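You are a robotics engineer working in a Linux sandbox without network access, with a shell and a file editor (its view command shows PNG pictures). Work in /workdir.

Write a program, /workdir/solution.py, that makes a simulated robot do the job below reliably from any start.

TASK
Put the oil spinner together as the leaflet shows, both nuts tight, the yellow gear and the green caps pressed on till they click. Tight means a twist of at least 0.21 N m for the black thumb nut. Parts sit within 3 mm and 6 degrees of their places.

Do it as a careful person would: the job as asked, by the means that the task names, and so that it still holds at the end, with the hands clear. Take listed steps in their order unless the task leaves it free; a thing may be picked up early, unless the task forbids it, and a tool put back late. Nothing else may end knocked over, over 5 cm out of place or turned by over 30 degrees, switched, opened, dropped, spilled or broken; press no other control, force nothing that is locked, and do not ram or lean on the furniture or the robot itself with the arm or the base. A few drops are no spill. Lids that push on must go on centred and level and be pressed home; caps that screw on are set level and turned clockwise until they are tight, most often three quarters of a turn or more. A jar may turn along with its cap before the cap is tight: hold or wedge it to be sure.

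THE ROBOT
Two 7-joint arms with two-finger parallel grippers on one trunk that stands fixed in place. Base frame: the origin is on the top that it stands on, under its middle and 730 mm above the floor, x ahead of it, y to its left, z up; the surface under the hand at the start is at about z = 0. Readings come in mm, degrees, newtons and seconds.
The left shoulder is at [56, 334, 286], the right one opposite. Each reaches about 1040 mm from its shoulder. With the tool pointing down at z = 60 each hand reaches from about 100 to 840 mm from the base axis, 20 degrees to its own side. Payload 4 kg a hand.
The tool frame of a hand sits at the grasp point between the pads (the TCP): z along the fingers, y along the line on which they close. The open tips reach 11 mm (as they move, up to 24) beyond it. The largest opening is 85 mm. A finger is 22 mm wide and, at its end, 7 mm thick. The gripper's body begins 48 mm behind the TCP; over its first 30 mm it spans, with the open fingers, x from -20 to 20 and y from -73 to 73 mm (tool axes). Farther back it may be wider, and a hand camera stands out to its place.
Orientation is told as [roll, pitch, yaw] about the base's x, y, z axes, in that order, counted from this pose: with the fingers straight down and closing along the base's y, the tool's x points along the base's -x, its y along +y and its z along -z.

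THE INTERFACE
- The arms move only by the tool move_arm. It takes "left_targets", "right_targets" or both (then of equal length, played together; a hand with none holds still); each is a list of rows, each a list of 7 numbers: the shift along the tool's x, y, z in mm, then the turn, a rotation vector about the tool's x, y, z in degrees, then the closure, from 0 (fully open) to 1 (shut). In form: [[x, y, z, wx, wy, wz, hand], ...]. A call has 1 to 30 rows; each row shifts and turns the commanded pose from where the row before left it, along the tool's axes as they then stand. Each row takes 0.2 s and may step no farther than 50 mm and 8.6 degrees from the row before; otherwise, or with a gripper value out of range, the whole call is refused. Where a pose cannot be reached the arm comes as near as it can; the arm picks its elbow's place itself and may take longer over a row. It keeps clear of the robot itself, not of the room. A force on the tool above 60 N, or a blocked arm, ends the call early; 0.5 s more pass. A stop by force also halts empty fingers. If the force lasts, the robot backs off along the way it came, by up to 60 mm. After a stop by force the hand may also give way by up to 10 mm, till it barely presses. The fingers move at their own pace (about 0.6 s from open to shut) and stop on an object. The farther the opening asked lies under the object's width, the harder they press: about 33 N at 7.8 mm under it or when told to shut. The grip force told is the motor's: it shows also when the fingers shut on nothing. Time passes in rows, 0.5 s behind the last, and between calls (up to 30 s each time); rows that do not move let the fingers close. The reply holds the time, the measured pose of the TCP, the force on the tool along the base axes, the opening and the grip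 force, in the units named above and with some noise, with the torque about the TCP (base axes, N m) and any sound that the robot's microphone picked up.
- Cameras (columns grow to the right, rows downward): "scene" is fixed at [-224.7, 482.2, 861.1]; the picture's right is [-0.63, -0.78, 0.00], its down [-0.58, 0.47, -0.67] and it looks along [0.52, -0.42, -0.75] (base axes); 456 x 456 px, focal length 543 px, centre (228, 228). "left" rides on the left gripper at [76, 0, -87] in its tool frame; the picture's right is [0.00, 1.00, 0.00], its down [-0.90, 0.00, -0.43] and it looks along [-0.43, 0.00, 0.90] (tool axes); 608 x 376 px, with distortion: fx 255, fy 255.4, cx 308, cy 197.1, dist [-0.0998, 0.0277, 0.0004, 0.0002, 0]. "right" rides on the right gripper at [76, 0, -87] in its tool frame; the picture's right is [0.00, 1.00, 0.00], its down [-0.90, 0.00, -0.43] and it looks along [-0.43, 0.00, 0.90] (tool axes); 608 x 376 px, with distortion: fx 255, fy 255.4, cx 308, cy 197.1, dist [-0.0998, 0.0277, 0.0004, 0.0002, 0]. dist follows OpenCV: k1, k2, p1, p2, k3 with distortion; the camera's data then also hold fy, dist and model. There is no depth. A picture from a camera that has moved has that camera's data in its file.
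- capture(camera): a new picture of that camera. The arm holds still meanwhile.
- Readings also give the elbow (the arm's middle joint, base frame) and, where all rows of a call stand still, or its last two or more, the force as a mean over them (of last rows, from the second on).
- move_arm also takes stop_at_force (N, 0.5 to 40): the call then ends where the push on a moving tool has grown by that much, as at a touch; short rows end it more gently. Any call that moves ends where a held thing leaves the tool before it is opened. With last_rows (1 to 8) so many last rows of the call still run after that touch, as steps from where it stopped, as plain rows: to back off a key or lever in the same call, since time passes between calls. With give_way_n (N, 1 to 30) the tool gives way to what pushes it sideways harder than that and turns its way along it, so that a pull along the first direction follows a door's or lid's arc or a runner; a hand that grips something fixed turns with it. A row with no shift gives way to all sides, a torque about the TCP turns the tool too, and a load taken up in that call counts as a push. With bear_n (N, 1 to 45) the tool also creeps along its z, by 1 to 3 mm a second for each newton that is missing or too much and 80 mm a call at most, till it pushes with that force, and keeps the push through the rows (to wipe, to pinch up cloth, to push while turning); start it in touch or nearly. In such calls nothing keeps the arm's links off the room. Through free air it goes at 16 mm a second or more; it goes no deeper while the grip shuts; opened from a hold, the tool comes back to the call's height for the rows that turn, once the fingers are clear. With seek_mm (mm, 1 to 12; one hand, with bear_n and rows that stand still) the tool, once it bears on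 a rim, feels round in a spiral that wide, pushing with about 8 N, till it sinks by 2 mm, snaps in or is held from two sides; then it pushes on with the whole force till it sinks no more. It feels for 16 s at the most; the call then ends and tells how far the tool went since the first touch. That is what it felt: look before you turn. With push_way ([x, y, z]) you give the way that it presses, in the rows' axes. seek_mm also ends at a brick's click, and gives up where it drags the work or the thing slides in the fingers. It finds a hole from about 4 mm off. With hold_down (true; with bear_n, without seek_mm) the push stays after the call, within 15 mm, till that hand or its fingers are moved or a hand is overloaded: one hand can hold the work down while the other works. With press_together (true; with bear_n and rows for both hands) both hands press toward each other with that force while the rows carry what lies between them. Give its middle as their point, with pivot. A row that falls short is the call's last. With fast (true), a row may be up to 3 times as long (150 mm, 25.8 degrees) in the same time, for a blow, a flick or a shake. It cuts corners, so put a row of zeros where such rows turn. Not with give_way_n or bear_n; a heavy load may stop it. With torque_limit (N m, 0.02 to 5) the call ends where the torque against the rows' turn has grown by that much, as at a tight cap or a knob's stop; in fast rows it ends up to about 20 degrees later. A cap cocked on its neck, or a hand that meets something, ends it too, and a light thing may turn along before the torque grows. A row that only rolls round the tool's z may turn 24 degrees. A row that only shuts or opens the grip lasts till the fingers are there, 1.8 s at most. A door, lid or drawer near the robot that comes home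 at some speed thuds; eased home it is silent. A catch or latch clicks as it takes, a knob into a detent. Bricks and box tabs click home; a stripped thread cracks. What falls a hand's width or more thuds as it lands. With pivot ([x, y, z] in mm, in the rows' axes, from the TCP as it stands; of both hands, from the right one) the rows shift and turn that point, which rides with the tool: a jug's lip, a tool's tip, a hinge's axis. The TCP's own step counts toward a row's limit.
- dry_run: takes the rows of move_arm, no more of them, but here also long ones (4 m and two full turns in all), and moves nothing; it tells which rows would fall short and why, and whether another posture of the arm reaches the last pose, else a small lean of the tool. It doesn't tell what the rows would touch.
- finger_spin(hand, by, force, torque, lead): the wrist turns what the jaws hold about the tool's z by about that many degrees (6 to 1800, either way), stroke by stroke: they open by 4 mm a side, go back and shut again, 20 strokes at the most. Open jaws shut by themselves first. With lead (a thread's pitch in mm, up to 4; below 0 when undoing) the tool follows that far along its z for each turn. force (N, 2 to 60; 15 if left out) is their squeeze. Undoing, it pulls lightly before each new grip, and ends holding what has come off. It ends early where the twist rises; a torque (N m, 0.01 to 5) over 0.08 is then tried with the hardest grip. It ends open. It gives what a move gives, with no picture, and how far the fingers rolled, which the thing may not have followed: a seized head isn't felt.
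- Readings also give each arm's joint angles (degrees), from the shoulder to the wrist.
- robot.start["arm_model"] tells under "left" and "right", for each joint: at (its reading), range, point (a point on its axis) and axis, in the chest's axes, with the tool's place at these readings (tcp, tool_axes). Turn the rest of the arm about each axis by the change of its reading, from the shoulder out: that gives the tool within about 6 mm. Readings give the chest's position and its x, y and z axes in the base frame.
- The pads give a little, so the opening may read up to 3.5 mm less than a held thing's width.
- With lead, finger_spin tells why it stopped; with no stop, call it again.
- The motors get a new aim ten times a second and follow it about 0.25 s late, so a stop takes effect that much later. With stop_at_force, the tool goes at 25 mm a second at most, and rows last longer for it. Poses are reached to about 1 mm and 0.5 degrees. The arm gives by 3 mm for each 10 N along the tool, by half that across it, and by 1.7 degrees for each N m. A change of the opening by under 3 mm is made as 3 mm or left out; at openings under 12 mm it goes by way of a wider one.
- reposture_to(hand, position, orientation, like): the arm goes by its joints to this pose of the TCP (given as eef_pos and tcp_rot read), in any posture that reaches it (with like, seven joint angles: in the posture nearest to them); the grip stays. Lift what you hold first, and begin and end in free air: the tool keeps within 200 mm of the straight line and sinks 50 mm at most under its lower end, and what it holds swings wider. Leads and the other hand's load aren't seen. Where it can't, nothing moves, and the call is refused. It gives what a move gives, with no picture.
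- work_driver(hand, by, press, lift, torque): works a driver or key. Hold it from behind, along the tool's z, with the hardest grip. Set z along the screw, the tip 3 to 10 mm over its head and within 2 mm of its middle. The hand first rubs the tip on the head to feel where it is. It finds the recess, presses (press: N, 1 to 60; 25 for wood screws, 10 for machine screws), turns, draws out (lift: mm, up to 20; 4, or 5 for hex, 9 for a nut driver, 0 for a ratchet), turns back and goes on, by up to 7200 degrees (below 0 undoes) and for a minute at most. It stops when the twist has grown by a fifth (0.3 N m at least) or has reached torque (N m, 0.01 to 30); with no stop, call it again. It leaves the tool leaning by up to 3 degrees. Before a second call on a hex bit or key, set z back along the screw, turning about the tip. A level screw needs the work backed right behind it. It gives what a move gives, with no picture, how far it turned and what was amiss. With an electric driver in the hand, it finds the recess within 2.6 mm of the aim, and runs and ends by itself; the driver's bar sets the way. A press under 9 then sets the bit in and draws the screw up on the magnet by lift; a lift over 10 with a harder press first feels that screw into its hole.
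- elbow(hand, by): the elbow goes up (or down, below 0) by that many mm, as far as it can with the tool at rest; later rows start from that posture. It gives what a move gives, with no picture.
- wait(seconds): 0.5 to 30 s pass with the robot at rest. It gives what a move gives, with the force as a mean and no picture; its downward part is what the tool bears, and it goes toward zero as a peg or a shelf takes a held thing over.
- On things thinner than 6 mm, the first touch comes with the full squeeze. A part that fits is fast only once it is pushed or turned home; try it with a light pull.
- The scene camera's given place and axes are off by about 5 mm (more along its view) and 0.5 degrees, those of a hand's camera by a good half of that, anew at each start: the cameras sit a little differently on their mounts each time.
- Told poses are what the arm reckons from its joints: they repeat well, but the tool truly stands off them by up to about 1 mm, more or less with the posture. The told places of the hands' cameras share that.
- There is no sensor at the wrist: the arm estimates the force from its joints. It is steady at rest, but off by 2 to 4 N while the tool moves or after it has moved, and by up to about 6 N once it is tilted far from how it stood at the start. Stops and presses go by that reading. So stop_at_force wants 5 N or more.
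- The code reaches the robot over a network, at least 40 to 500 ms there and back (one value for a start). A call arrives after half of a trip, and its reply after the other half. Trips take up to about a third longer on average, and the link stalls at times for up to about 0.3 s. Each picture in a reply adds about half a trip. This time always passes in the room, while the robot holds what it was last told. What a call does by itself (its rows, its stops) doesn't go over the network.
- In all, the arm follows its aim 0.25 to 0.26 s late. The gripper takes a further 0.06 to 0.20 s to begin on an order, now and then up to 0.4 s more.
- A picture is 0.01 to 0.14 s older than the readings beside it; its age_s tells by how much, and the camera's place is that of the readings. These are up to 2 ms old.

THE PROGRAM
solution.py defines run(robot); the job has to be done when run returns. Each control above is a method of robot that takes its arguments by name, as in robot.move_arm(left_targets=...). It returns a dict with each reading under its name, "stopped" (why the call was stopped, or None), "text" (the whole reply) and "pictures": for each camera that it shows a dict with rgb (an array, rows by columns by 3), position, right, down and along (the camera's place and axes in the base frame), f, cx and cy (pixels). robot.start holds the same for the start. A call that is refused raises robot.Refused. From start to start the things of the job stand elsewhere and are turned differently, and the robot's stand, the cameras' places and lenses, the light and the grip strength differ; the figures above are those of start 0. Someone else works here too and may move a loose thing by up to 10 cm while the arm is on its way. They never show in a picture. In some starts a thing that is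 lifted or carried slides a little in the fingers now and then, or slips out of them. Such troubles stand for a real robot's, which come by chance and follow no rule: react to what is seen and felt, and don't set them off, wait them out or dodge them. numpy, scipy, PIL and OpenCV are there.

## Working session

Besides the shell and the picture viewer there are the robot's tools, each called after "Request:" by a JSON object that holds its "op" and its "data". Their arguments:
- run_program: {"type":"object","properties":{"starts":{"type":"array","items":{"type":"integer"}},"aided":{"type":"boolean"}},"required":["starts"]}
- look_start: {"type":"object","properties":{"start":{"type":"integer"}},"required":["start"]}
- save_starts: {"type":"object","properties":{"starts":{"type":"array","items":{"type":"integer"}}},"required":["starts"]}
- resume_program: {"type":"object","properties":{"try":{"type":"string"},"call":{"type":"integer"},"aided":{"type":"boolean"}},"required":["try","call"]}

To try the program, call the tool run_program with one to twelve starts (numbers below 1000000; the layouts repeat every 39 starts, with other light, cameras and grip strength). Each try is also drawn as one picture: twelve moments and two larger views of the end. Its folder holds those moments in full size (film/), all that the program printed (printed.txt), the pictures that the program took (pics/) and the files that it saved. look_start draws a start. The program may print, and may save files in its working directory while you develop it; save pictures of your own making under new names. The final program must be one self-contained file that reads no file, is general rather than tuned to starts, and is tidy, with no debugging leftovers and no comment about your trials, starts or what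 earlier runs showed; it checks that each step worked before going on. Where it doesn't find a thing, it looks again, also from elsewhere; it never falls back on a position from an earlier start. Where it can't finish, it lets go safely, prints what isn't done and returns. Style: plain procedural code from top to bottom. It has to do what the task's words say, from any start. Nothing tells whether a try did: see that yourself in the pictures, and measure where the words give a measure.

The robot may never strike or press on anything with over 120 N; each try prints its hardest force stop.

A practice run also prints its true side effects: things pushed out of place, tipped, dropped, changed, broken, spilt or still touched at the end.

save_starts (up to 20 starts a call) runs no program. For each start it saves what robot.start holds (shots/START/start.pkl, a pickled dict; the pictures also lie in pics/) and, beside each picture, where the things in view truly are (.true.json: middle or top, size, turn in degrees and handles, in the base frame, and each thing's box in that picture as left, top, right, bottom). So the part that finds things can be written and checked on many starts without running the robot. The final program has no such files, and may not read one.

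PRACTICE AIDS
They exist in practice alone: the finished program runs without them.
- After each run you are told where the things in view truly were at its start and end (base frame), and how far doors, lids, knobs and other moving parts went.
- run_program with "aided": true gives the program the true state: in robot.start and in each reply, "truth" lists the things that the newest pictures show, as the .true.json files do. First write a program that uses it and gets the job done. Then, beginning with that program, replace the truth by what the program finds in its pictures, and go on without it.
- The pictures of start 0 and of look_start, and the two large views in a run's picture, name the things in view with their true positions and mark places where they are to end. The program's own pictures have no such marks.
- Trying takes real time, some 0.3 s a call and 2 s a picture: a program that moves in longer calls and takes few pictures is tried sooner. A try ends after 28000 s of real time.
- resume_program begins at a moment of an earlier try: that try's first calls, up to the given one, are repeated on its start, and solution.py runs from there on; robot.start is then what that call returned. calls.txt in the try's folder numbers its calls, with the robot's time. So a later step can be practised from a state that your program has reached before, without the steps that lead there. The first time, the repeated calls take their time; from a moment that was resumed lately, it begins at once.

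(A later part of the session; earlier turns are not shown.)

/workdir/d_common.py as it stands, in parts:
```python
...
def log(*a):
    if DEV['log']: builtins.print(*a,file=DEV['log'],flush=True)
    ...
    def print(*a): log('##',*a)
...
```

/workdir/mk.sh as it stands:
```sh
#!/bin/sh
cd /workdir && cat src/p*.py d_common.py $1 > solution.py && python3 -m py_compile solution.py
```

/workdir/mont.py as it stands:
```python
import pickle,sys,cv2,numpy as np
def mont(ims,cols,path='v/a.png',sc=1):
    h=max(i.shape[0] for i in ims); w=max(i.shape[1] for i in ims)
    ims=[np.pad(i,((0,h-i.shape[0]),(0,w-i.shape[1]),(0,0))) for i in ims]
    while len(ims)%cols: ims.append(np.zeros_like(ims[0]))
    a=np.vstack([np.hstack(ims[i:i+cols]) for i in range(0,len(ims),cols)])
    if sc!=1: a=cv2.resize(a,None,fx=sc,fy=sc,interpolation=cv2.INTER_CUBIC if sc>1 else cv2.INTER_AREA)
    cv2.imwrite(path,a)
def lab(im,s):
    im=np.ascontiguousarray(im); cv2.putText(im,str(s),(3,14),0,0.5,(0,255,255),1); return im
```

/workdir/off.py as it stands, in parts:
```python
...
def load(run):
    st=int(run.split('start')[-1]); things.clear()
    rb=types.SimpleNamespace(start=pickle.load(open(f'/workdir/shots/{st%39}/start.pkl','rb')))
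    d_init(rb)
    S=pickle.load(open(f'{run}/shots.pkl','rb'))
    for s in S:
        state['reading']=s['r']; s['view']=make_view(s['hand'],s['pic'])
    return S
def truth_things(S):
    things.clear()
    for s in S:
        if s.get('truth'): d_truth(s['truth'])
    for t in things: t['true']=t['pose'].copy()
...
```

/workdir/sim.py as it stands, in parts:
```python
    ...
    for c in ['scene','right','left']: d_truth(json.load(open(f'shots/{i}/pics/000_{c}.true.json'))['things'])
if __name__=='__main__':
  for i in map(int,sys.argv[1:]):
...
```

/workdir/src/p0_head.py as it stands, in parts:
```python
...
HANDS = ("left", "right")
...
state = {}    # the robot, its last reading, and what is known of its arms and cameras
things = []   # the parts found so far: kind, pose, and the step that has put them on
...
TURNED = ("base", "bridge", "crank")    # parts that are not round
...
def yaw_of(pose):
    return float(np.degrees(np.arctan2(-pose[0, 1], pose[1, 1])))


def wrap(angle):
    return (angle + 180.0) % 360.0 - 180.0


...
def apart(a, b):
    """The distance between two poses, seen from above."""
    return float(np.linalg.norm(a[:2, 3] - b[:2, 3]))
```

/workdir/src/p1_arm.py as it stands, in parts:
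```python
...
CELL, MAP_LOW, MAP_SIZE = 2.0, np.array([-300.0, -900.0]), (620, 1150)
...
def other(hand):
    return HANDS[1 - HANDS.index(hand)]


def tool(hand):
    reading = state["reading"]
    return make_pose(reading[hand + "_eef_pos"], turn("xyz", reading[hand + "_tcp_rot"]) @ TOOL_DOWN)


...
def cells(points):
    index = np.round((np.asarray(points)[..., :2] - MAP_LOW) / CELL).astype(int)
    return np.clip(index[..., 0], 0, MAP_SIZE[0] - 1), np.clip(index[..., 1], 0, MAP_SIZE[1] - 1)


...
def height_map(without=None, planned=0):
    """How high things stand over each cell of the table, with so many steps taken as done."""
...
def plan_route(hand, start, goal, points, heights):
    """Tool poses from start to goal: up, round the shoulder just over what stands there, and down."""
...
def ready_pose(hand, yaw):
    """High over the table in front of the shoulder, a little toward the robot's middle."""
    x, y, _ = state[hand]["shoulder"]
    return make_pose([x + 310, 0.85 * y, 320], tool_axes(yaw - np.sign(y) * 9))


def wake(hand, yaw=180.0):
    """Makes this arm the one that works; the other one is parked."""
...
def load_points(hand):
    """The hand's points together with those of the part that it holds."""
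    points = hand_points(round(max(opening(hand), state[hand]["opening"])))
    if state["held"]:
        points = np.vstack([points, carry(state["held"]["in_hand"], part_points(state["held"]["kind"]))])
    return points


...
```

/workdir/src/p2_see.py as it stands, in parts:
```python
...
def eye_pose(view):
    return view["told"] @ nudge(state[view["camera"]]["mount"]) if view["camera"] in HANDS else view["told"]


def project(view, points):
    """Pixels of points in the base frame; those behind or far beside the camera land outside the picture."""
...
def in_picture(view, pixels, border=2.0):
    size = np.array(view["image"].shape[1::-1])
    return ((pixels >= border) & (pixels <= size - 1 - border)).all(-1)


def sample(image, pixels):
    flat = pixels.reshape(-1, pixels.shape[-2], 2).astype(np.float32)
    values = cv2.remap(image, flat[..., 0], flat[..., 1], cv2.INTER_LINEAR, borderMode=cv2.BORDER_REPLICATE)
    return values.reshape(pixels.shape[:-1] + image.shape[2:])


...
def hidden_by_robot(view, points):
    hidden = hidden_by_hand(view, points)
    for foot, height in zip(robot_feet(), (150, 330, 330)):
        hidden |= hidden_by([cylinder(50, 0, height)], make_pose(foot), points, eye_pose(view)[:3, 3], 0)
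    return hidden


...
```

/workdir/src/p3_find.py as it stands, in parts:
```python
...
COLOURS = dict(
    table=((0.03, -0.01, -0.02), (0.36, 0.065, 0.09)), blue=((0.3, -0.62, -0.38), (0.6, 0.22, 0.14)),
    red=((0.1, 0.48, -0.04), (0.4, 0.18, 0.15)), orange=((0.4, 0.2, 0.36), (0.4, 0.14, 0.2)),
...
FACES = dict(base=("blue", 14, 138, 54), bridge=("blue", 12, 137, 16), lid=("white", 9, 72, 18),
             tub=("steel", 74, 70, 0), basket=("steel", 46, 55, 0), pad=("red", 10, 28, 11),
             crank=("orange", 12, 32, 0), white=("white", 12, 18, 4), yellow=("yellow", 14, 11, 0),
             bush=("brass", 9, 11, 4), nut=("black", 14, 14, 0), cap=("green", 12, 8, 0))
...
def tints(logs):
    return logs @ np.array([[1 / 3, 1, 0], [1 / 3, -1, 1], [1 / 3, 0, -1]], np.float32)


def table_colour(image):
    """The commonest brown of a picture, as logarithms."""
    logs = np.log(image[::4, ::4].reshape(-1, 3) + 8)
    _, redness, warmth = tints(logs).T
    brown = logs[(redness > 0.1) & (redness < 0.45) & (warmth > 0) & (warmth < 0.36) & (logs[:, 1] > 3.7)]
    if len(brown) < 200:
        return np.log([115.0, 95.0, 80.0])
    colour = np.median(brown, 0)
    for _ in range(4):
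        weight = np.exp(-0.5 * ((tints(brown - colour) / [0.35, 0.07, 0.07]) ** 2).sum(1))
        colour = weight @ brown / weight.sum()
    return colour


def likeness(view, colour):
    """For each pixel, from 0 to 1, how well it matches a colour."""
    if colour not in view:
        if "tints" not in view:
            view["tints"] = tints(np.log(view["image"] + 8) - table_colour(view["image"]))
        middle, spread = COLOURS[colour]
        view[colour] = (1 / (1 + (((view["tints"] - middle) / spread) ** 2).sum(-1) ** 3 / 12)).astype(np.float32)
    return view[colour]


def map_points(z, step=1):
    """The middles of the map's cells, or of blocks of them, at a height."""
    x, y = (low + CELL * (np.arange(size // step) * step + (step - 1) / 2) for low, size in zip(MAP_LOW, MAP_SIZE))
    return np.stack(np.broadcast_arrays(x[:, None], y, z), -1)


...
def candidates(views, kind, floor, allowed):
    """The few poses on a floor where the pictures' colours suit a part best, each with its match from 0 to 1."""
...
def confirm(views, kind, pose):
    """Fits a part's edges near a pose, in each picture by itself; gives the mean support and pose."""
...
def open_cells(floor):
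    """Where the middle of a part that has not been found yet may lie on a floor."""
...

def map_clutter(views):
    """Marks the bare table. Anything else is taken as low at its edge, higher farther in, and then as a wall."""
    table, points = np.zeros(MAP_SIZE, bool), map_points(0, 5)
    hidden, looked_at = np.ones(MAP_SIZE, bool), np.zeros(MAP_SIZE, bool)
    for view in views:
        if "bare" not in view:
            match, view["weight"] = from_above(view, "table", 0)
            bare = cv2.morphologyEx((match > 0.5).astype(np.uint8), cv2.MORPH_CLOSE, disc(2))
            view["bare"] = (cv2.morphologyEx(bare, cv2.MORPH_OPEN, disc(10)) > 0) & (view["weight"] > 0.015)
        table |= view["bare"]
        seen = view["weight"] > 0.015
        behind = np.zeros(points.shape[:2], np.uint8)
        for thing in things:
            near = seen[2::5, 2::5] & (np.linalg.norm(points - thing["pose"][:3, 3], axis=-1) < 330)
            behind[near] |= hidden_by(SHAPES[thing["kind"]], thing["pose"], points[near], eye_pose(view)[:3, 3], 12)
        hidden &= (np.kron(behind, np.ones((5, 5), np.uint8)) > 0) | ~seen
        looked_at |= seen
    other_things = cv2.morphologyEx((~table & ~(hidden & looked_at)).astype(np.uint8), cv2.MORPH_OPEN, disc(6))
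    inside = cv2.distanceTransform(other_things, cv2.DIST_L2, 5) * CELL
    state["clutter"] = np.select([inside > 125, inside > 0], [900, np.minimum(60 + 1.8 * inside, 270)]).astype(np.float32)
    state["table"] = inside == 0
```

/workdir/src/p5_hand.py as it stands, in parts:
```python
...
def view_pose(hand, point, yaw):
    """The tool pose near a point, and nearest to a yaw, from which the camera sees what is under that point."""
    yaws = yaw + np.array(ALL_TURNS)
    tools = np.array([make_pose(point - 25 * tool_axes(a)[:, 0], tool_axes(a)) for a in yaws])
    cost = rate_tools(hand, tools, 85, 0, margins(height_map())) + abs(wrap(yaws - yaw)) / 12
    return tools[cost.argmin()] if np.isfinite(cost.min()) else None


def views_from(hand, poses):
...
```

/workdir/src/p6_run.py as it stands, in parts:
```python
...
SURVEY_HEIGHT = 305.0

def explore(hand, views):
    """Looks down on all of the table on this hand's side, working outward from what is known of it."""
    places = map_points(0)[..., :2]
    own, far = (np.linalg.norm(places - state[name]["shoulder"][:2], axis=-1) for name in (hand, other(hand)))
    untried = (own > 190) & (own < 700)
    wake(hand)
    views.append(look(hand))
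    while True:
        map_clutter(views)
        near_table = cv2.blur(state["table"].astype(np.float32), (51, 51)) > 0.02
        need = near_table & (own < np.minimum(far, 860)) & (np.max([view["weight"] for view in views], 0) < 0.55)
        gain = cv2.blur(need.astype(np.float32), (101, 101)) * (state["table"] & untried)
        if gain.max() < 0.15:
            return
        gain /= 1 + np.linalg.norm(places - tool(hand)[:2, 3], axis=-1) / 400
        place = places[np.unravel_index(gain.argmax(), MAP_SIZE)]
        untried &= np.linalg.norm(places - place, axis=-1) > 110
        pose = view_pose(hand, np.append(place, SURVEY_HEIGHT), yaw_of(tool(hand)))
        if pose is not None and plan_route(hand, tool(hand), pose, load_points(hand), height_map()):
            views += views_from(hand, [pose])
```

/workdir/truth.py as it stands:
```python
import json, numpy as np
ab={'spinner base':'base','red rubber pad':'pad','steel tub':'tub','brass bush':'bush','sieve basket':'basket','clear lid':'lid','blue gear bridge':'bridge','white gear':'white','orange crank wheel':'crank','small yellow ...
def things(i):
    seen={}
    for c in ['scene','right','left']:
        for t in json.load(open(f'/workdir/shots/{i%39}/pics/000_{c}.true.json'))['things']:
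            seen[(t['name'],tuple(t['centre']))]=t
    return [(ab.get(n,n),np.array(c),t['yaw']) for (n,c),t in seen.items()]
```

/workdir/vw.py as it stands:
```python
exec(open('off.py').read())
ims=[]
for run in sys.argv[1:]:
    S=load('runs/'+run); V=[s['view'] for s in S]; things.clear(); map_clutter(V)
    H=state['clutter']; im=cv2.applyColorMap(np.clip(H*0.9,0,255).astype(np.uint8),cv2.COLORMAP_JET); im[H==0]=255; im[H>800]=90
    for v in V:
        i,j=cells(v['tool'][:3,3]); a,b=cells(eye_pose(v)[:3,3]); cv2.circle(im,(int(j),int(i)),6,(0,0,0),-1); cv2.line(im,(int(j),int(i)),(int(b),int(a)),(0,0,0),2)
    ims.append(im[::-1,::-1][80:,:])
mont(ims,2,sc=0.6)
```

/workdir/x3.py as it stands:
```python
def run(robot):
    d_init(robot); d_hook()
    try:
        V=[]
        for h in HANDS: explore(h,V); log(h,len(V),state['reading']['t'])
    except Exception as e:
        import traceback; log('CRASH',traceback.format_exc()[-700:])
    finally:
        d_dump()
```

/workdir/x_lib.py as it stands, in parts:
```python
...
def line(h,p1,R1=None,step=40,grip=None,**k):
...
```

View /workdir/runs/020_start6/film.png

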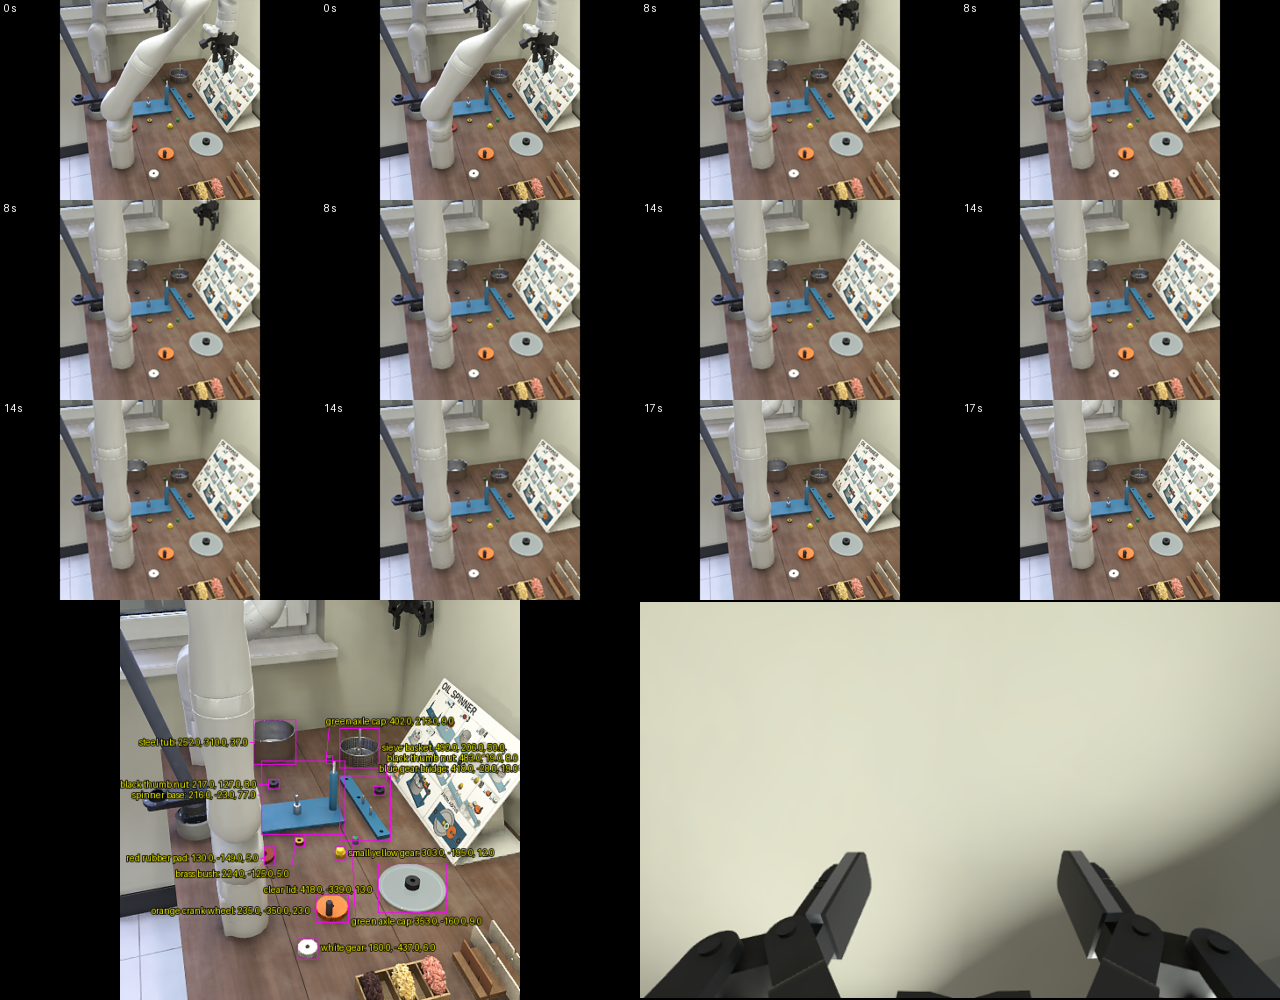

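```bash
cd /workdir; python3 - <<'E'
def sub(f,a,b,n=1):
    s=open(f).read(); assert s.count(a)>=1,(f,a); open(f,'w').write(s.replace(a,b) if n==0 else s.replace(a,b,n))
p1,p2,p3,p4,p5,p6=['src/'+x for x in('p1_arm.py','p2_see.py','p3_find.py','p4_plan.py','p5_hand.py','p6_run.py')]
sub(p3,'''    """Marks the bare table. Anything else is taken as low at its edge, higher farther in, and then as a wall."""''',
'''    """Marks the bare table. What else stands on it counts as higher the wider it is; all beyond it as a wall."""''')
sub(p3,'''    state["clutter"] = np.select([inside > 125, inside > 0], [900, np.minimum(60 + 1.8 * inside, 270)]).astype(np.float32)
    state["table"] = inside == 0
''','''    room = table_outline(table)
    state["clutter"] = np.select([~room, inside > 0], [WALL, np.minimum(60 + 1.8 * inside, 270)]).astype(np.float32)
    state["table"] = room & (inside == 0)
''')
sub(p3,'''def map_clutter(''','''def table_outline(bare):
    """The cells within the outline of the larger patches of bare table, and of the hands' ready places."""
    _, labels, stats, _ = cv2.connectedComponentsWithStats(bare.astype(np.uint8))
    areas = stats[:, cv2.CC_STAT_AREA] * (np.arange(len(stats)) > 0)
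    room = (areas > 0.25 * areas.max())[labels].astype(np.uint8)
    for hand in HANDS:
        cv2.circle(room, [int(index) for index in cells(ready_pose(hand, 0)[:3, 3])[::-1]], int(130 / CELL), 1, -1)
    return cv2.fillConvexPoly(room, cv2.convexHull(cv2.findNonZero(room)), 1) > 0


def map_clutter(''')
sub(p1,"MAST = ","WALL = 900.0\nMAST = ")
s=open(p6).read()
s=s[:s.index('def explore')]+'''def explore(hand, views):
    """Looks down on all of the table on this hand's side, working outward from what is known of it."""
    places = map_points(0)[..., :2]
    own, far = (np.linalg.norm(places - state[name]["shoulder"][:2], axis=-1) for name in (hand, other(hand)))
    untried = (own > 190) & (own < 700)
    wake(hand)
    views += views_from(hand, [ready_pose(hand, yaw) for yaw in (270, 90)])
    while True:
        map_clutter(views)
        room = (state["clutter"] < WALL).astype(np.uint8)
        wanted = np.where(room, 0.5, 0.02 * (cv2.blur(room * 255, (81, 81)) > 0)) * (own < np.minimum(far, 860))
        need = np.max([view["weight"] for view in views], 0) < wanted
        gain = cv2.blur(need.astype(np.float32), (121, 121)) * (untried & state["table"])
        gain *= cv2.distanceTransform(room, cv2.DIST_L2, 5) * CELL > 130
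        if gain.max() < 0.2:
            return
        gain /= 1 + np.linalg.norm(places - tool(hand)[:2, 3], axis=-1) / 600
        place = places[np.unravel_index(gain.argmax(), MAP_SIZE)]
        untried &= np.linalg.norm(places - place, axis=-1) > 120
        pose = view_pose(hand, np.append(place, SURVEY_HEIGHT), yaw_of(tool(hand)))
        if pose is not None and plan_route(hand, tool(hand), pose, load_points(hand), height_map()):
            views += views_from(hand, [pose])
'''
open(p6,'w').write(s)
E
sed -n '/^def ready_pose/,/^def load_points/p' src/p1_arm.py; python3 - <<'E'
import pickle,numpy as np
for i in range(39):
    s=pickle.load(open(f'/workdir/shots/{i}/start.pkl','rb')); print(i,s['left_eef_pos'],s['right_eef_pos'],s['left_tcp_rot'][2],s['right_tcp_rot'][2],end=' | ' if i%2==0 else '\n')
E
```

```text
def ready_pose(hand, yaw):
    """High over the table in front of the shoulder, a little toward the robot's middle."""
    x, y, _ = state[hand]["shoulder"]
    return make_pose([x + 310, 0.85 * y, 320], tool_axes(yaw - np.sign(y) * 9))


def wake(hand, yaw=180.0):
    """Makes this arm the one that works; the other one is parked."""
    park(other(hand))
    if state[hand]["parked"]:
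        pose = ready_pose(hand, np.clip(yaw % 360, 40, 320))
        reposture(hand, pose, postures(hand, pose[None])[0][0])
        state[hand]["parked"] = False


def load_points(hand):
0 [455.6, 297.1, 308.3] [365.4, -88.6, 341.7] 0.1 0.0 | 1 [472.3, 388.2, 280.9] [373.9, -44.1, 286.4] 0.0 -0.1
2 [426.6, 173.1, 352.7] [424.4, -176.0, 347.5] 0.1 0.1 | 3 [431.2, 454.8, 270.4] [374.6, 41.8, 357.5] 0.0 0.0
4 [414.1, 352.2, 323.6] [374.3, -34.3, 330.5] 0.1 0.0 | 5 [470.6, 566.4, 321.0] [452.1, 86.1, 308.1] 0.1 0.0
6 [358.8, 114.0, 354.6] [491.4, -232.8, 320.7] 0.1 0.0 | 7 [489.5, 596.8, 265.9] [451.1, 87.3, 314.3] 0.0 0.1
8 [452.2, 301.2, 277.3] [449.0, -98.1, 315.8] 0.1 0.0 | 9 [64.4, 800.5, 288.2] [374.5, 33.6, 307.1] -0.1 0.1
10 [508.6, 346.6, 295.2] [451.8, -84.1, 298.2] 0.0 0.1 | 11 [500.3, 547.9, 265.5] [375.9, 9.6, 348.3] 0.0 0.0
12 [206.4, 781.5, 275.0] [376.2, 15.5, 252.5] 0.0 0.0 | 13 [436.1, 450.7, 268.3] [375.8, -17.2, 284.7] 0.0 -0.3
14 [475.2, 408.7, 262.0] [369.5, -69.6, 355.0] 0.0 0.0 | 15 [471.5, 270.8, 252.6] [428.4, -166.9, 273.2] 0.1 0.0
16 [506.2, 318.8, 277.9] [445.7, -111.7, 288.0] 0.0 0.1 | 17 [543.1, -22.6, 278.4] [429.9, -456.5, 260.8] 0.1 0.1
18 [443.5, 121.5, 283.7] [466.2, -279.3, 318.5] 0.0 0.0 | 19 [449.3, 96.2, 293.8] [495.1, -224.5, 278.2] 0.0 0.0
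20 [459.2, -7.3, 359.2] [426.6, -336.9, 304.8] 0.0 0.0 | 21 [462.6, 423.2, 351.5] [373.4, -43.2, 355.6] 0.0 -0.1
22 [516.5, 550.8, 277.4] [375.8, -11.0, 272.9] -0.1 0.1 | 23 [501.6, 487.2, 300.6] [453.6, -75.2, 340.7] 0.1 0.0
24 [470.1, 415.1, 263.8] [376.2, 9.2, 339.6] 0.0 0.0 | 25 [579.8, 63.3, 265.2] [491.9, -382.6, 256.1] 0.1 0.0
26 [485.3, 414.4, 316.1] [375.0, -26.4, 337.5] 0.1 0.1 | 27 [472.3, 269.7, 279.6] [454.8, -68.6, 249.5] 0.0 -0.1
28 [459.3, -22.9, 359.5] [395.5, -372.8, 336.6] 0.0 0.0 | 29 [486.3, 337.3, 328.3] [536.0, -87.3, 277.7] -0.1 0.1
30 [436.7, 143.7, 321.7] [413.7, -201.0, 345.6] 0.0 0.0 | 31 [475.3, 408.8, 342.7] [372.0, -56.1, 331.3] 0.0 -0.1
32 [428.9, 577.5, 263.6] [373.1, 50.9, 340.0] 0.1 0.0 | 33 [516.9, 168.2, 254.1] [459.9, -289.4, 286.6] 0.1 0.0
34 [445.3, 115.5, 335.7] [481.8, -251.4, 282.2] 0.2 0.1 | 35 [444.9, 115.9, 323.8] [413.7, -200.9, 329.4] 0.0 0.1
36 [498.7, 299.7, 273.1] [445.1, -113.3, 325.0] 0.1 0.0 | 37 [450.5, 92.8, 275.3] [451.7, -302.7, 296.4] 0.0 -0.2
38 [433.6, 153.0, 264.7] [454.4, -299.2, 334.9] 0.0 0.0 | 
```

```bash
cd /workdir; ./mk.sh x3.py
```

```text
(no output)
```

Request:
{"op": "run_program", "data": {"starts": [12,28,6,9], "aided": true}}

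```text
start 12: the program ran to its end; ended at 179 s after 93 calls; force stops 0; side effects: none; picture: runs/021_start12/film.png
truly, at the start (base frame, mm): spinner base middle [159.0, 666.0, 77.0], turned 134.0 degrees; red rubber pad middle [187.0, 411.0, 5.0], turned -65.0 degrees; steel tub middle [257.0, 998.0, 37.0], turned -9.0 degrees; brass bush middle [214.0, 333.0, 5.0], turned -74.0 degrees; sieve basket middle [416.0, 846.0, 50.0], turned -90.0 degrees; clear lid middle [482.0, 299.0, 13.0], turned 178.0 degrees; blue gear bridge middle [424.0, 599.0, 19.0], turned -78.0 degrees; white gear middle [230.0, 278.0, 6.0], turned 108.0 degrees; orange crank wheel middle [336.0, 311.0, 23.0], turned 1.0 degrees; small yellow gear middle [274.0, 386.0, 12.0], turned 106.0 degrees; black thumb nut middle [563.0, 879.0, 8.0], turned -90.0 degrees; black thumb nut middle [325.0, 481.0, 8.0], turned -59.0 degrees; green axle cap middle [448.0, 417.0, 9.0], turned 34.0 degrees; green axle cap middle [510.0, 821.0, 9.0], turned 23.0 degrees; pink fried cracker middle [346.0, 120.0, 38.0], turned -90.0 degrees; yellow fried cracker middle [290.0, 120.0, 38.0], turned -90.0 degrees
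truly, at the end (base frame, mm): spinner base middle [159.0, 666.0, 77.0], turned 134.0 degrees; red rubber pad middle [187.0, 411.0, 5.0], turned -65.0 degrees; steel tub middle [257.0, 998.0, 37.0], turned -9.0 degrees; brass bush middle [214.0, 333.0, 5.0], turned -74.0 degrees; sieve basket middle [416.0, 846.0, 50.0], turned -90.0 degrees; clear lid middle [482.0, 299.0, 13.0], turned 178.0 degrees; blue gear bridge middle [424.0, 599.0, 19.0], turned -78.0 degrees; white gear middle [230.0, 278.0, 6.0], turned 108.0 degrees; orange crank wheel middle [336.0, 311.0, 23.0], turned 1.0 degrees; small yellow gear middle [274.0, 386.0, 12.0], turned 106.0 degrees; black thumb nut middle [563.0, 879.0, 8.0], turned -90.0 degrees; black thumb nut middle [325.0, 481.0, 8.0], turned -59.0 degrees; green axle cap middle [448.0, 417.0, 9.0], turned 34.0 degrees; green axle cap middle [510.0, 821.0, 9.0], turned 23.0 degrees; leaflet middle [639.0, -80.0, 133.0], turned -90.0 degrees; black fried cracker middle [290.0, -280.0, 38.0], turned -90.0 degrees

start 28: the program ran to its end; ended at 114 s after 63 calls; force stops 0; side effects: none; picture: runs/021_start28/film.png
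truly, at the start (base frame, mm): spinner base middle [206.0, -99.0, 77.0], turned -94.0 degrees; red rubber pad middle [-29.0, -260.0, 5.0], turned -72.0 degrees; steel tub middle [70.0, 178.0, 37.0], turned 109.0 degrees; brass bush middle [78.0, -80.0, 5.0], turned 3.0 degrees; sieve basket middle [258.0, 173.0, 50.0], turned -163.0 degrees; clear lid middle [279.0, -358.0, 13.0], turned -146.0 degrees; blue gear bridge middle [305.0, -89.0, 19.0], turned -90.0 degrees; white gear middle [-8.0, -148.0, 6.0], turned 137.0 degrees; orange crank wheel middle [19.0, -437.0, 23.0], turned -67.0 degrees; small yellow gear middle [354.0, -119.0, 12.0], turned 98.0 degrees; black thumb nut middle [391.0, 111.0, 8.0], turned -101.0 degrees; black thumb nut middle [368.0, 2.0, 8.0], turned -21.0 degrees; green axle cap middle [350.0, -179.0, 9.0], turned 29.0 degrees; green axle cap middle [97.0, -158.0, 9.0], turned 45.0 degrees; leaflet middle [534.0, -90.0, 133.0], turned -90.0 degrees; long cream divider middle [408.0, -580.0, 27.0], turned -90.0 degrees
truly, at the end (base frame, mm): spinner base middle [206.0, -99.0, 77.0], turned -94.0 degrees; red rubber pad middle [-29.0, -260.0, 5.0], turned -72.0 degrees; steel tub middle [70.0, 178.0, 37.0], turned 109.0 degrees; brass bush middle [78.0, -80.0, 5.0], turned 3.0 degrees; sieve basket middle [258.0, 173.0, 50.0], turned -163.0 degrees; clear lid middle [279.0, -358.0, 13.0], turned -146.0 degrees; blue gear bridge middle [305.0, -89.0, 19.0], turned -90.0 degrees; white gear middle [-8.0, -148.0, 6.0], turned 137.0 degrees; orange crank wheel middle [19.0, -437.0, 23.0], turned -67.0 degrees; black thumb nut middle [391.0, 111.0, 8.0], turned -101.0 degrees; black thumb nut middle [368.0, 2.0, 8.0], turned -21.0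 degrees; green axle cap middle [97.0, -158.0, 9.0], turned 45.0 degrees; black fried cracker middle [134.0, -580.0, 38.0], turned -90.0 degrees; yellow fried cracker middle [190.0, -580.0, 38.0], turned -90.0 degrees; cooling stand middle [190.0, -580.0, 17.0], turned -90.0 degrees; pink fried cracker middle [246.0, -580.0, 38.0], turned -90.0 degrees

start 6: the program ran to its end; ended at 99 s after 56 calls; force stops 0; side effects: none; picture: runs/021_start6/film.png
truly, at the start (base frame, mm): spinner base middle [216.0, -23.0, 77.0], turned 176.0 degrees; red rubber pad middle [130.0, -149.0, 5.0], turned 76.0 degrees; steel tub middle [252.0, 310.0, 37.0], turned -14.0 degrees; brass bush middle [224.0, -125.0, 5.0], turned -68.0 degrees; sieve basket middle [490.0, 206.0, 50.0], turned 92.0 degrees; clear lid middle [418.0, -339.0, 13.0], turned -81.0 degrees; blue gear bridge middle [418.0, -28.0, 19.0], turned -88.0 degrees; white gear middle [160.0, -437.0, 6.0], turned 115.0 degrees; orange crank wheel middle [235.0, -350.0, 23.0], turned -122.0 degrees; small yellow gear middle [303.0, -195.0, 12.0], turned 2.0 degrees; black thumb nut middle [217.0, 127.0, 8.0], turned 119.0 degrees; black thumb nut middle [483.0, 19.0, 8.0], turned 11.0 degrees; green axle cap middle [402.0, 213.0, 9.0], turned -124.0 degrees; green axle cap middle [353.0, -160.0, 9.0], turned -71.0 degrees; leaflet middle [634.0, -90.0, 133.0], turned -90.0 degrees
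truly, at the end (base frame, mm): spinner base middle [216.0, -23.0, 77.0], turned 176.0 degrees; red rubber pad middle [130.0, -149.0, 5.0], turned 76.0 degrees; steel tub middle [252.0, 310.0, 37.0], turned -14.0 degrees; brass bush middle [224.0, -125.0, 5.0], turned -68.0 degrees; sieve basket middle [490.0, 206.0, 50.0], turned 92.0 degrees; clear lid middle [418.0, -339.0, 13.0], turned -81.0 degrees; blue gear bridge middle [418.0, -28.0, 19.0], turned -88.0 degrees; white gear middle [160.0, -437.0, 6.0], turned 115.0 degrees; orange crank wheel middle [235.0, -350.0, 23.0], turned -122.0 degrees; small yellow gear middle [303.0, -195.0, 12.0], turned 2.0 degrees; black thumb nut middle [217.0, 127.0, 8.0], turned 119.0 degrees; black thumb nut middle [483.0, 19.0, 8.0], turned 11.0 degrees; green axle cap middle [402.0, 213.0, 9.0], turned -124.0 degrees; green axle cap middle [353.0, -160.0, 9.0], turned -71.0 degrees; pink fried cracker middle [346.0, -580.0, 38.0], turned -90.0 degrees; yellow fried cracker middle [290.0, -580.0, 38.0], turned -90.0 degrees

start 9: the program ran to its end; ended at 133 s after 75 calls; force stops 0; side effects: none; picture: runs/021_start9/film.png
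truly, at the start (base frame, mm): spinner base middle [284.0, 586.0, 77.0], turned -84.0 degrees; red rubber pad middle [135.0, 644.0, 5.0], turned -26.0 degrees; steel tub middle [114.0, 895.0, 37.0], turned 10.0 degrees; brass bush middle [234.0, 332.0, 5.0], turned -180.0 degrees; sieve basket middle [339.0, 971.0, 50.0], turned 62.0 degrees; clear lid middle [408.0, 331.0, 13.0], turned -96.0 degrees; blue gear bridge middle [397.0, 590.0, 19.0], turned -94.0 degrees; white gear middle [498.0, 555.0, 6.0], turned -99.0 degrees; orange crank wheel middle [81.0, 442.0, 23.0], turned 178.0 degrees; small yellow gear middle [200.0, 291.0, 12.0], turned -169.0 degrees; black thumb nut middle [468.0, 653.0, 8.0], turned 59.0 degrees; black thumb nut middle [285.0, 826.0, 8.0], turned -13.0 degrees; green axle cap middle [219.0, 773.0, 9.0], turned 108.0 degrees; green axle cap middle [478.0, 472.0, 9.0], turned -179.0 degrees; pink fried cracker middle [346.0, 120.0, 38.0], turned -90.0 degrees; yellow fried cracker middle [290.0, 120.0, 38.0], turned -90.0 degrees
truly, at the end (base frame, mm): spinner base middle [284.0, 586.0, 77.0], turned -84.0 degrees; red rubber pad middle [135.0, 644.0, 5.0], turned -26.0 degrees; steel tub middle [114.0, 895.0, 37.0], turned 10.0 degrees; brass bush middle [234.0, 332.0, 5.0], turned -180.0 degrees; sieve basket middle [339.0, 971.0, 50.0], turned 62.0 degrees; clear lid middle [408.0, 331.0, 13.0], turned -96.0 degrees; blue gear bridge middle [397.0, 590.0, 19.0], turned -94.0 degrees; white gear middle [498.0, 555.0, 6.0], turned -99.0 degrees; orange crank wheel middle [81.0, 442.0, 23.0], turned 178.0 degrees; small yellow gear middle [200.0, 291.0, 12.0], turned -169.0 degrees; black thumb nut middle [468.0, 653.0,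 8.0], turned 59.0 degrees; black thumb nut middle [285.0, 826.0, 8.0], turned -13.0 degrees; green axle cap middle [219.0, 773.0, 9.0], turned 108.0 degrees; green axle cap middle [478.0, 472.0, 9.0], turned -179.0 degrees
```

```bash
cd /workdir; for s in 12 28 6 9; do echo == $s; tail -4 runs/021_start$s/log.txt | cut -c1-250; done; python3 vw.py 021_start12 021_start28 021_start6 021_start9
```

```text
== 12
left 12 103.7
right 19 178.9
== 28
left 5 37.0
right 13 113.8
== 6
left 6 38.7
right 14 98.3
== 9
left 10 76.3
right 18 132.7
```

View /workdir/v/a.png

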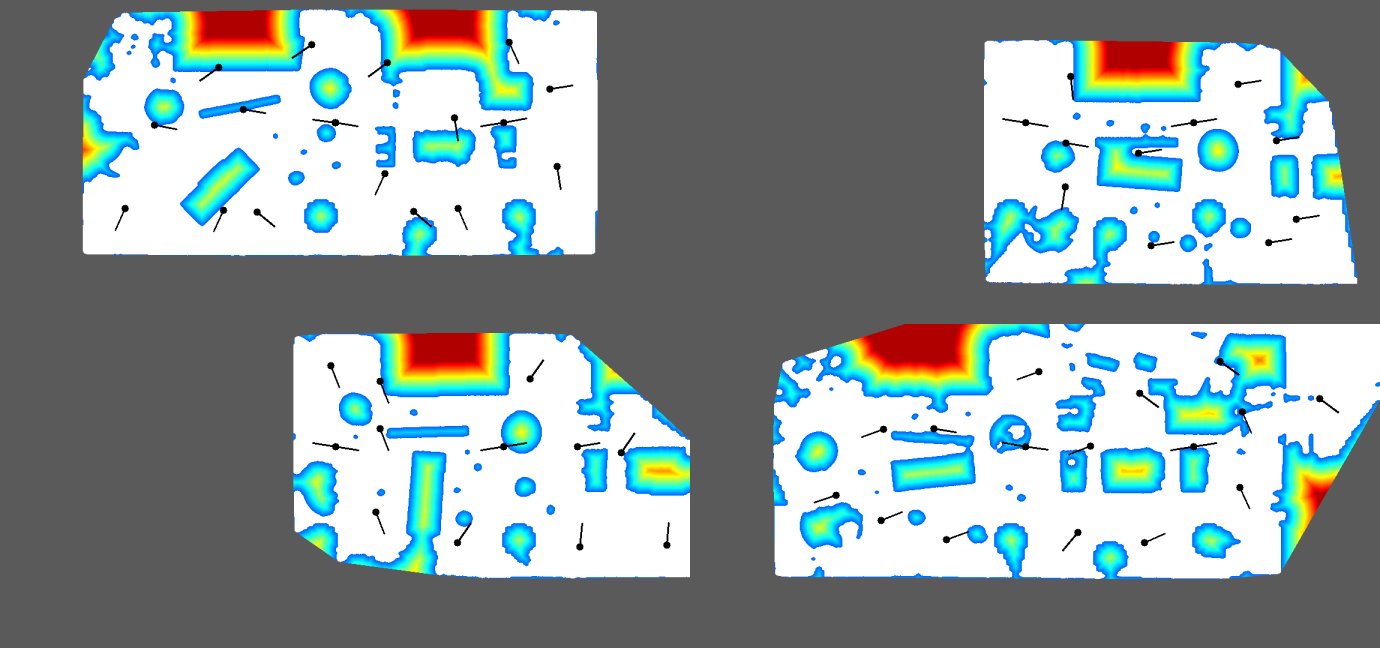

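```bash
cd /workdir; cat > t2.py <<'E'
exec(open('off.py').read())
for run in ['021_start9','021_start12']:
    S=load('runs/'+run)
    print(run,[ (s['hand'][0],tints(table_colour(s['view']['image'])).round(2).tolist()) for s in S])
S=load('runs/021_start9'); ims=[]
for s in S[10:18]:
    v=s['view']; im=v['rgb'][...,::-1].astype(np.uint8).copy(); m=likeness(v,'table')>0.5; im2=im.copy(); im2[m]=(0,255,0); ims+=[im,im2]
mont(ims,4,sc=0.6)
E
python3 t2.py | sed 's/0000[0-9]*//g; s/9999[0-9]*/9/g'
```

```text
021_start9 [('l', [4.64, 0.29, 0.21]), ('l', [4.69, 0.27, 0.2]), ('l', [4.72, 0.26, 0.16]), ('l', [4.32, 0.27, 0.17]), ('l', [4.53, 0.25, 0.13]), ('l', [4.62, 0.29, 0.2]), ('l', [4.52, 0.3, 0.23]), ('l', [4.75, 0.28, 0.23]), ('l', [4.62, 0.26, 0.17]), ('l', [4.17, 0.28, 0.2]), ('r', [4.4, 0.36, 0.29]), ('r', [4.43, 0.35, 0.28]), ('r', [4.52, 0.34, 0.26]), ('r', [4.53, 0.3, 0.23]), ('r', [4.86, 0.14, 0.18]), ('r', [5.16, 0.16, 0.16]), ('r', [4.76, 0.15, 0.21]), ('r', [4.9, 0.14, 0.18])]
021_start12 [('l', [4.62, 0.19, 0.12]), ('l', [4.69, 0.19, 0.1]), ('l', [4.63, 0.18, 0.08]), ('l', [4.41, 0.19, 0.11]), ('l', [4.46, 0.19, 0.07]), ('l', [4.58, 0.19, 0.08]), ('l', [4.68, 0.19, 0.11]), ('l', [4.54, 0.2, 0.15]), ('l', [4.63, 0.19, 0.14]), ('l', [4.61, 0.18, 0.11]), ('l', [4.52, 0.2, 0.1]), ('l', [4.49, 0.2, 0.11]), ('r', [4.46, 0.19, 0.12]), ('r', [4.35, 0.19, 0.12]), ('r', [4.26, 0.2, 0.14]), ('r', [4.38, 0.2, 0.13]), ('r', [4.39, 0.2, 0.11]), ('r', [4.33, 0.2, 0.15]), ('r', [4.33, 0.19, 0.15])]
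```

View /workdir/v/a.png

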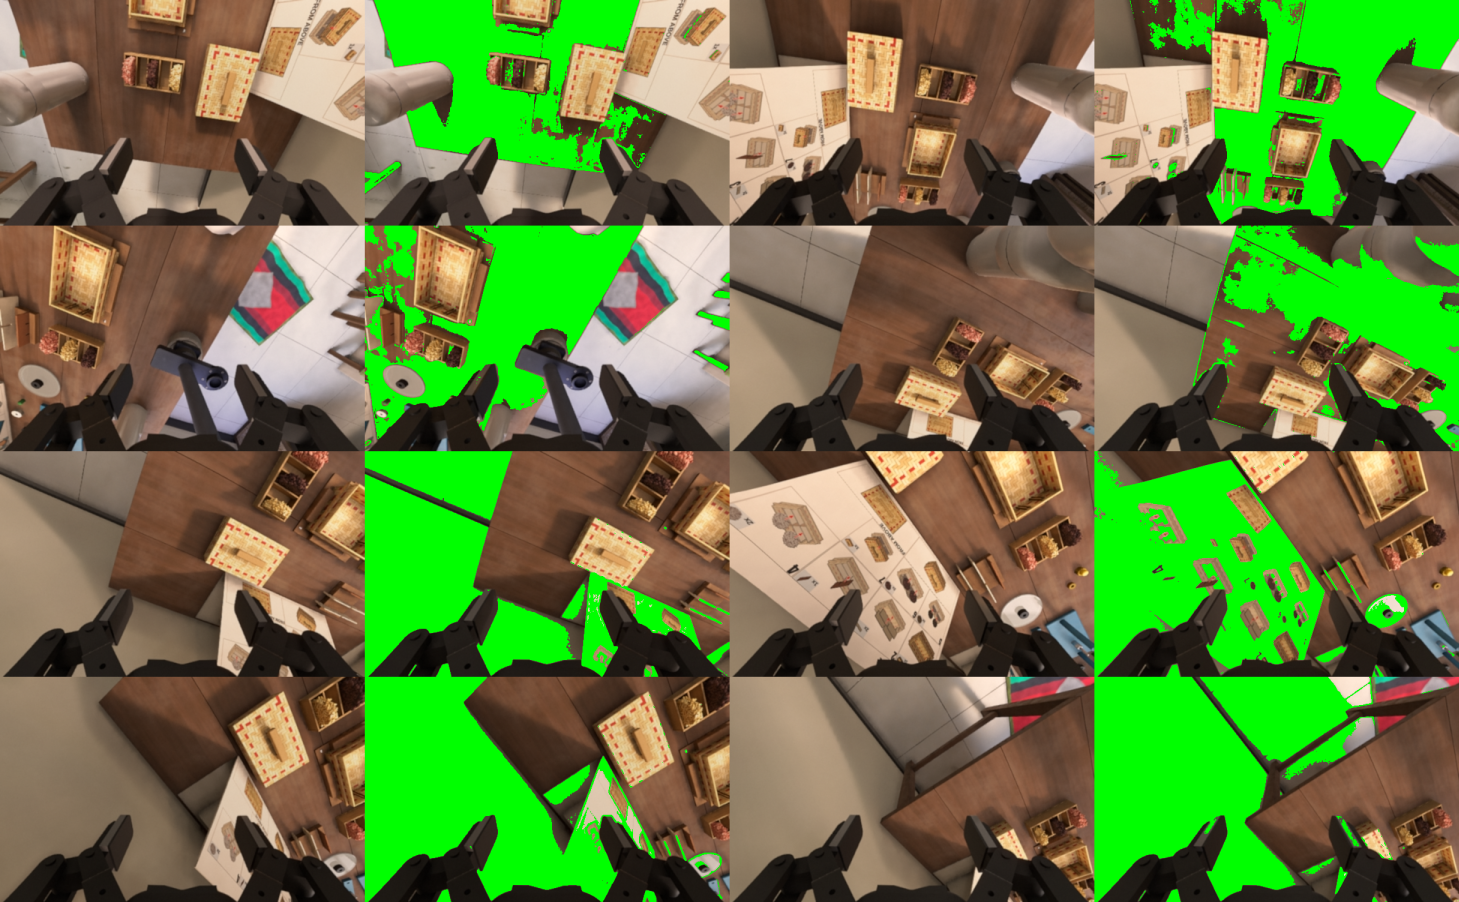

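```bash
cd /workdir; python3 - <<'E'
def sub(f,a,b,n=1):
    s=open(f).read(); assert s.count(a)>=1,(f,a); open(f,'w').write(s.replace(a,b) if n==0 else s.replace(a,b,n))
p1,p2,p3,p4,p5,p6=['src/'+x for x in('p1_arm.py','p2_see.py','p3_find.py','p4_plan.py','p5_hand.py','p6_run.py')]
s=open(p3).read()
a=s.index('def table_colour'); b=s.index('def likeness')
s=s[:a]+'''def table_colour(view):
    """The commonest colour, as logarithms, where a picture shows known table or the table before the shoulders."""
    points = map_points(0, 5)
    known = state["table"][2::5, 2::5].copy()
    for hand in HANDS:
        known |= np.linalg.norm(points - ready_pose(hand, 0)[:3, 3] * [0.7, 1, 0], axis=-1) < 190
    points = points[known & in_picture(view, project(view, points))]
    points = points[~hidden_by_robot(view, points)]
    if len(points) < 50:
        return np.log([115.0, 95.0, 80.0])
    logs = np.log(sample(view["image"], project(view, points)[None])[0] + 8)
    colour = np.median(logs[tints(logs)[:, 1] >= np.percentile(tints(logs)[:, 1], 40)], 0)
    for _ in range(4):
        weight = np.exp(-0.5 * ((tints(logs - colour) / [0.35, 0.07, 0.07]) ** 2).sum(1))
        colour = weight @ logs / weight.sum()
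    return colour


'''+s[b:]
s=s.replace('table_colour(view["image"])','table_colour(view)').replace("table=((0.03, -0.01, -0.02), (0.36, 0.065, 0.09))","table=((0.0, 0.015, 0.0), (0.4, 0.08, 0.1))")
open(p3,'w').write(s)
E
cat >> off.py <<'E'
def replay_survey(S):
    V=[s['view'] for s in S if s['tag']=='views_from' and not s['things']]
    things.clear()
    for n in range(2,len(V)+1): map_clutter(V[:n])
    return V
def map_image(V=[]):
    H=height_map(); im=cv2.applyColorMap(np.clip(H*0.9,0,255).astype(np.uint8),cv2.COLORMAP_JET); im[H==0]=255; im[H>800]=90
    for v in V:
        i,j=cells(v['tool'][:3,3]); a,b=cells(eye_pose(v)[:3,3]); cv2.circle(im,(int(j),int(i)),6,(0,0,0),-1); cv2.line(im,(int(j),int(i)),(int(b),int(a)),(0,0,0),2)
    return im[::-1,::-1][60:,:]
E
cat > det.py <<'E'
exec(open('off.py').read())
import time
def detect(V,tr):
    things.clear(); out=[]
    for kind in FACES:
        C=candidates(V,kind,0,open_cells(0)); R=[]
        for m,p in C:
            s,p=confirm(V,kind,p); e,k=min((apart(p,t['pose']),i) for i,t in enumerate(tr)); t=tr[k]
            R.append('%.2f(%.2f,%.2f)%s'%(m*min(max(s-0.25,0)/0.35,1),m,s,('e%.0f'%e+('/%.0f'%wrap(yaw_of(p)-yaw_of(t['pose'])) if kind in TURNED else '') if t['kind']==kind else '@'+t['kind']) if e<25 else '@?'))
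        out.append(kind+' '+' '.join(r for r in R if float(r[:4])>0.08 or 'e' in r.split(')')[1][:1]))
    return out
if __name__=='__main__':
  ims=[]
  for run in sys.argv[1:]:
    S=load('runs/'+run); truth_things(S); tr=list(things); state['table'][:]=False; V=replay_survey(S)
    t0=time.time(); print(run,' | '.join(detect(V,tr)),'%.1fs'%(time.time()-t0)); things[:]=tr; map_clutter(V)
    ims.append(map_image())
  mont(ims,2,sc=0.6)
E
python3 det.py 021_start12 021_start28 021_start6 021_start9
```

```text
021_start12 base 0.67(0.67,0.63)e3/-0 | bridge 0.74(0.74,0.74)e1/-1 | lid 0.77(0.77,0.76)e0 0.18(0.50,0.38)@basket | tub 0.59(0.59,0.64)e4 | basket 0.83(0.83,0.78)e2 | pad 0.86(0.86,0.73)e1 | crank 0.69(0.69,0.77)e1/-1 | white 0.86(0.86,0.80)e2 | yellow 0.54(0.54,0.68)e1 0.41(0.41,0.64)@bush 0.14(0.14,0.64)@? | bush 0.63(0.63,0.78)e1 0.25(0.42,0.46)@yellow 0.26(0.29,0.57)@? | nut 0.83(0.83,0.65)e1 0.81(0.81,0.63)e2 | cap 0.73(0.75,0.59)e2 0.70(0.71,0.59)e1 13.0s
021_start28 base 0.58(0.65,0.56)e1/-1 | bridge 0.67(0.67,0.72)e2/-0 | lid 0.89(0.89,0.78)e2 0.25(0.55,0.41)@basket | tub 0.52(0.52,0.73)e3 | basket 0.70(0.70,0.82)e2 0.09(0.40,0.33)@lid | pad 0.61(0.61,0.75)e1 | crank 0.47(0.47,0.82)e2/1 | white 0.79(0.79,0.83)e1 0.18(0.41,0.41)@? | yellow 0.44(0.44,0.75)e5 0.29(0.29,0.70)@bush | bush 0.60(0.60,0.82)e2 0.40(0.40,0.60)@yellow 0.19(0.24,0.52)@? | nut 0.74(0.74,0.66)e3 0.73(0.73,0.61)e1 0.10(0.19,0.43)@? | cap 0.70(0.75,0.58)e3 0.70(0.70,0.67)e2 10.0s
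021_start6 base 0.56(0.62,0.56)e2/1 | bridge 0.76(0.76,0.77)e1/-0 0.10(0.43,0.33)@? 0.20(0.37,0.44)@? | lid 0.91(0.91,0.80)e1 0.14(0.41,0.37)@basket | tub 0.66(0.66,0.67)e1 | basket 0.72(0.72,0.84)e3 | pad 0.83(0.83,0.75)e2 | crank 0.72(0.72,0.78)e2/-0 | white 0.86(0.86,0.83)e5 0.11(0.40,0.34)@? 0.17(0.36,0.42)@? | yellow 0.62(0.62,0.70)e0 0.41(0.41,0.68)@bush 0.13(0.18,0.50)@? | bush 0.60(0.60,0.82)e1 0.42(0.51,0.54)@yellow 0.21(0.30,0.49)@? | nut 0.77(0.77,0.69)e1 0.52(0.52,0.75)e2 | cap 0.79(0.79,0.64)e1 0.66(0.79,0.55)e1 10.4s
021_start9 base 0.56(0.70,0.53)e1/0 | bridge 0.76(0.76,0.72)e1/0 0.16(0.38,0.40)@? | lid 0.90(0.90,0.78)e2 0.13(0.36,0.38)@basket | tub 0.22(0.50,0.40)@basket | basket 0.63(0.63,0.72)e1 0.31(0.42,0.51)@lid | pad 0.60(0.60,0.70)e3 | crank 0.25(0.25,0.74)e2/-1 | white 0.75(0.75,0.77)e2 | yellow 0.25(0.25,0.65)e3 0.19(0.21,0.57)@bush | bush 0.67(0.67,0.72)e2 0.21(0.36,0.46)@yellow 0.16(0.25,0.48)@? | nut 0.77(0.77,0.65)e4 0.64(0.64,0.62)e1 | cap 0.80(0.80,0.62)e1 0.32(0.43,0.52)e1 11.6s
```

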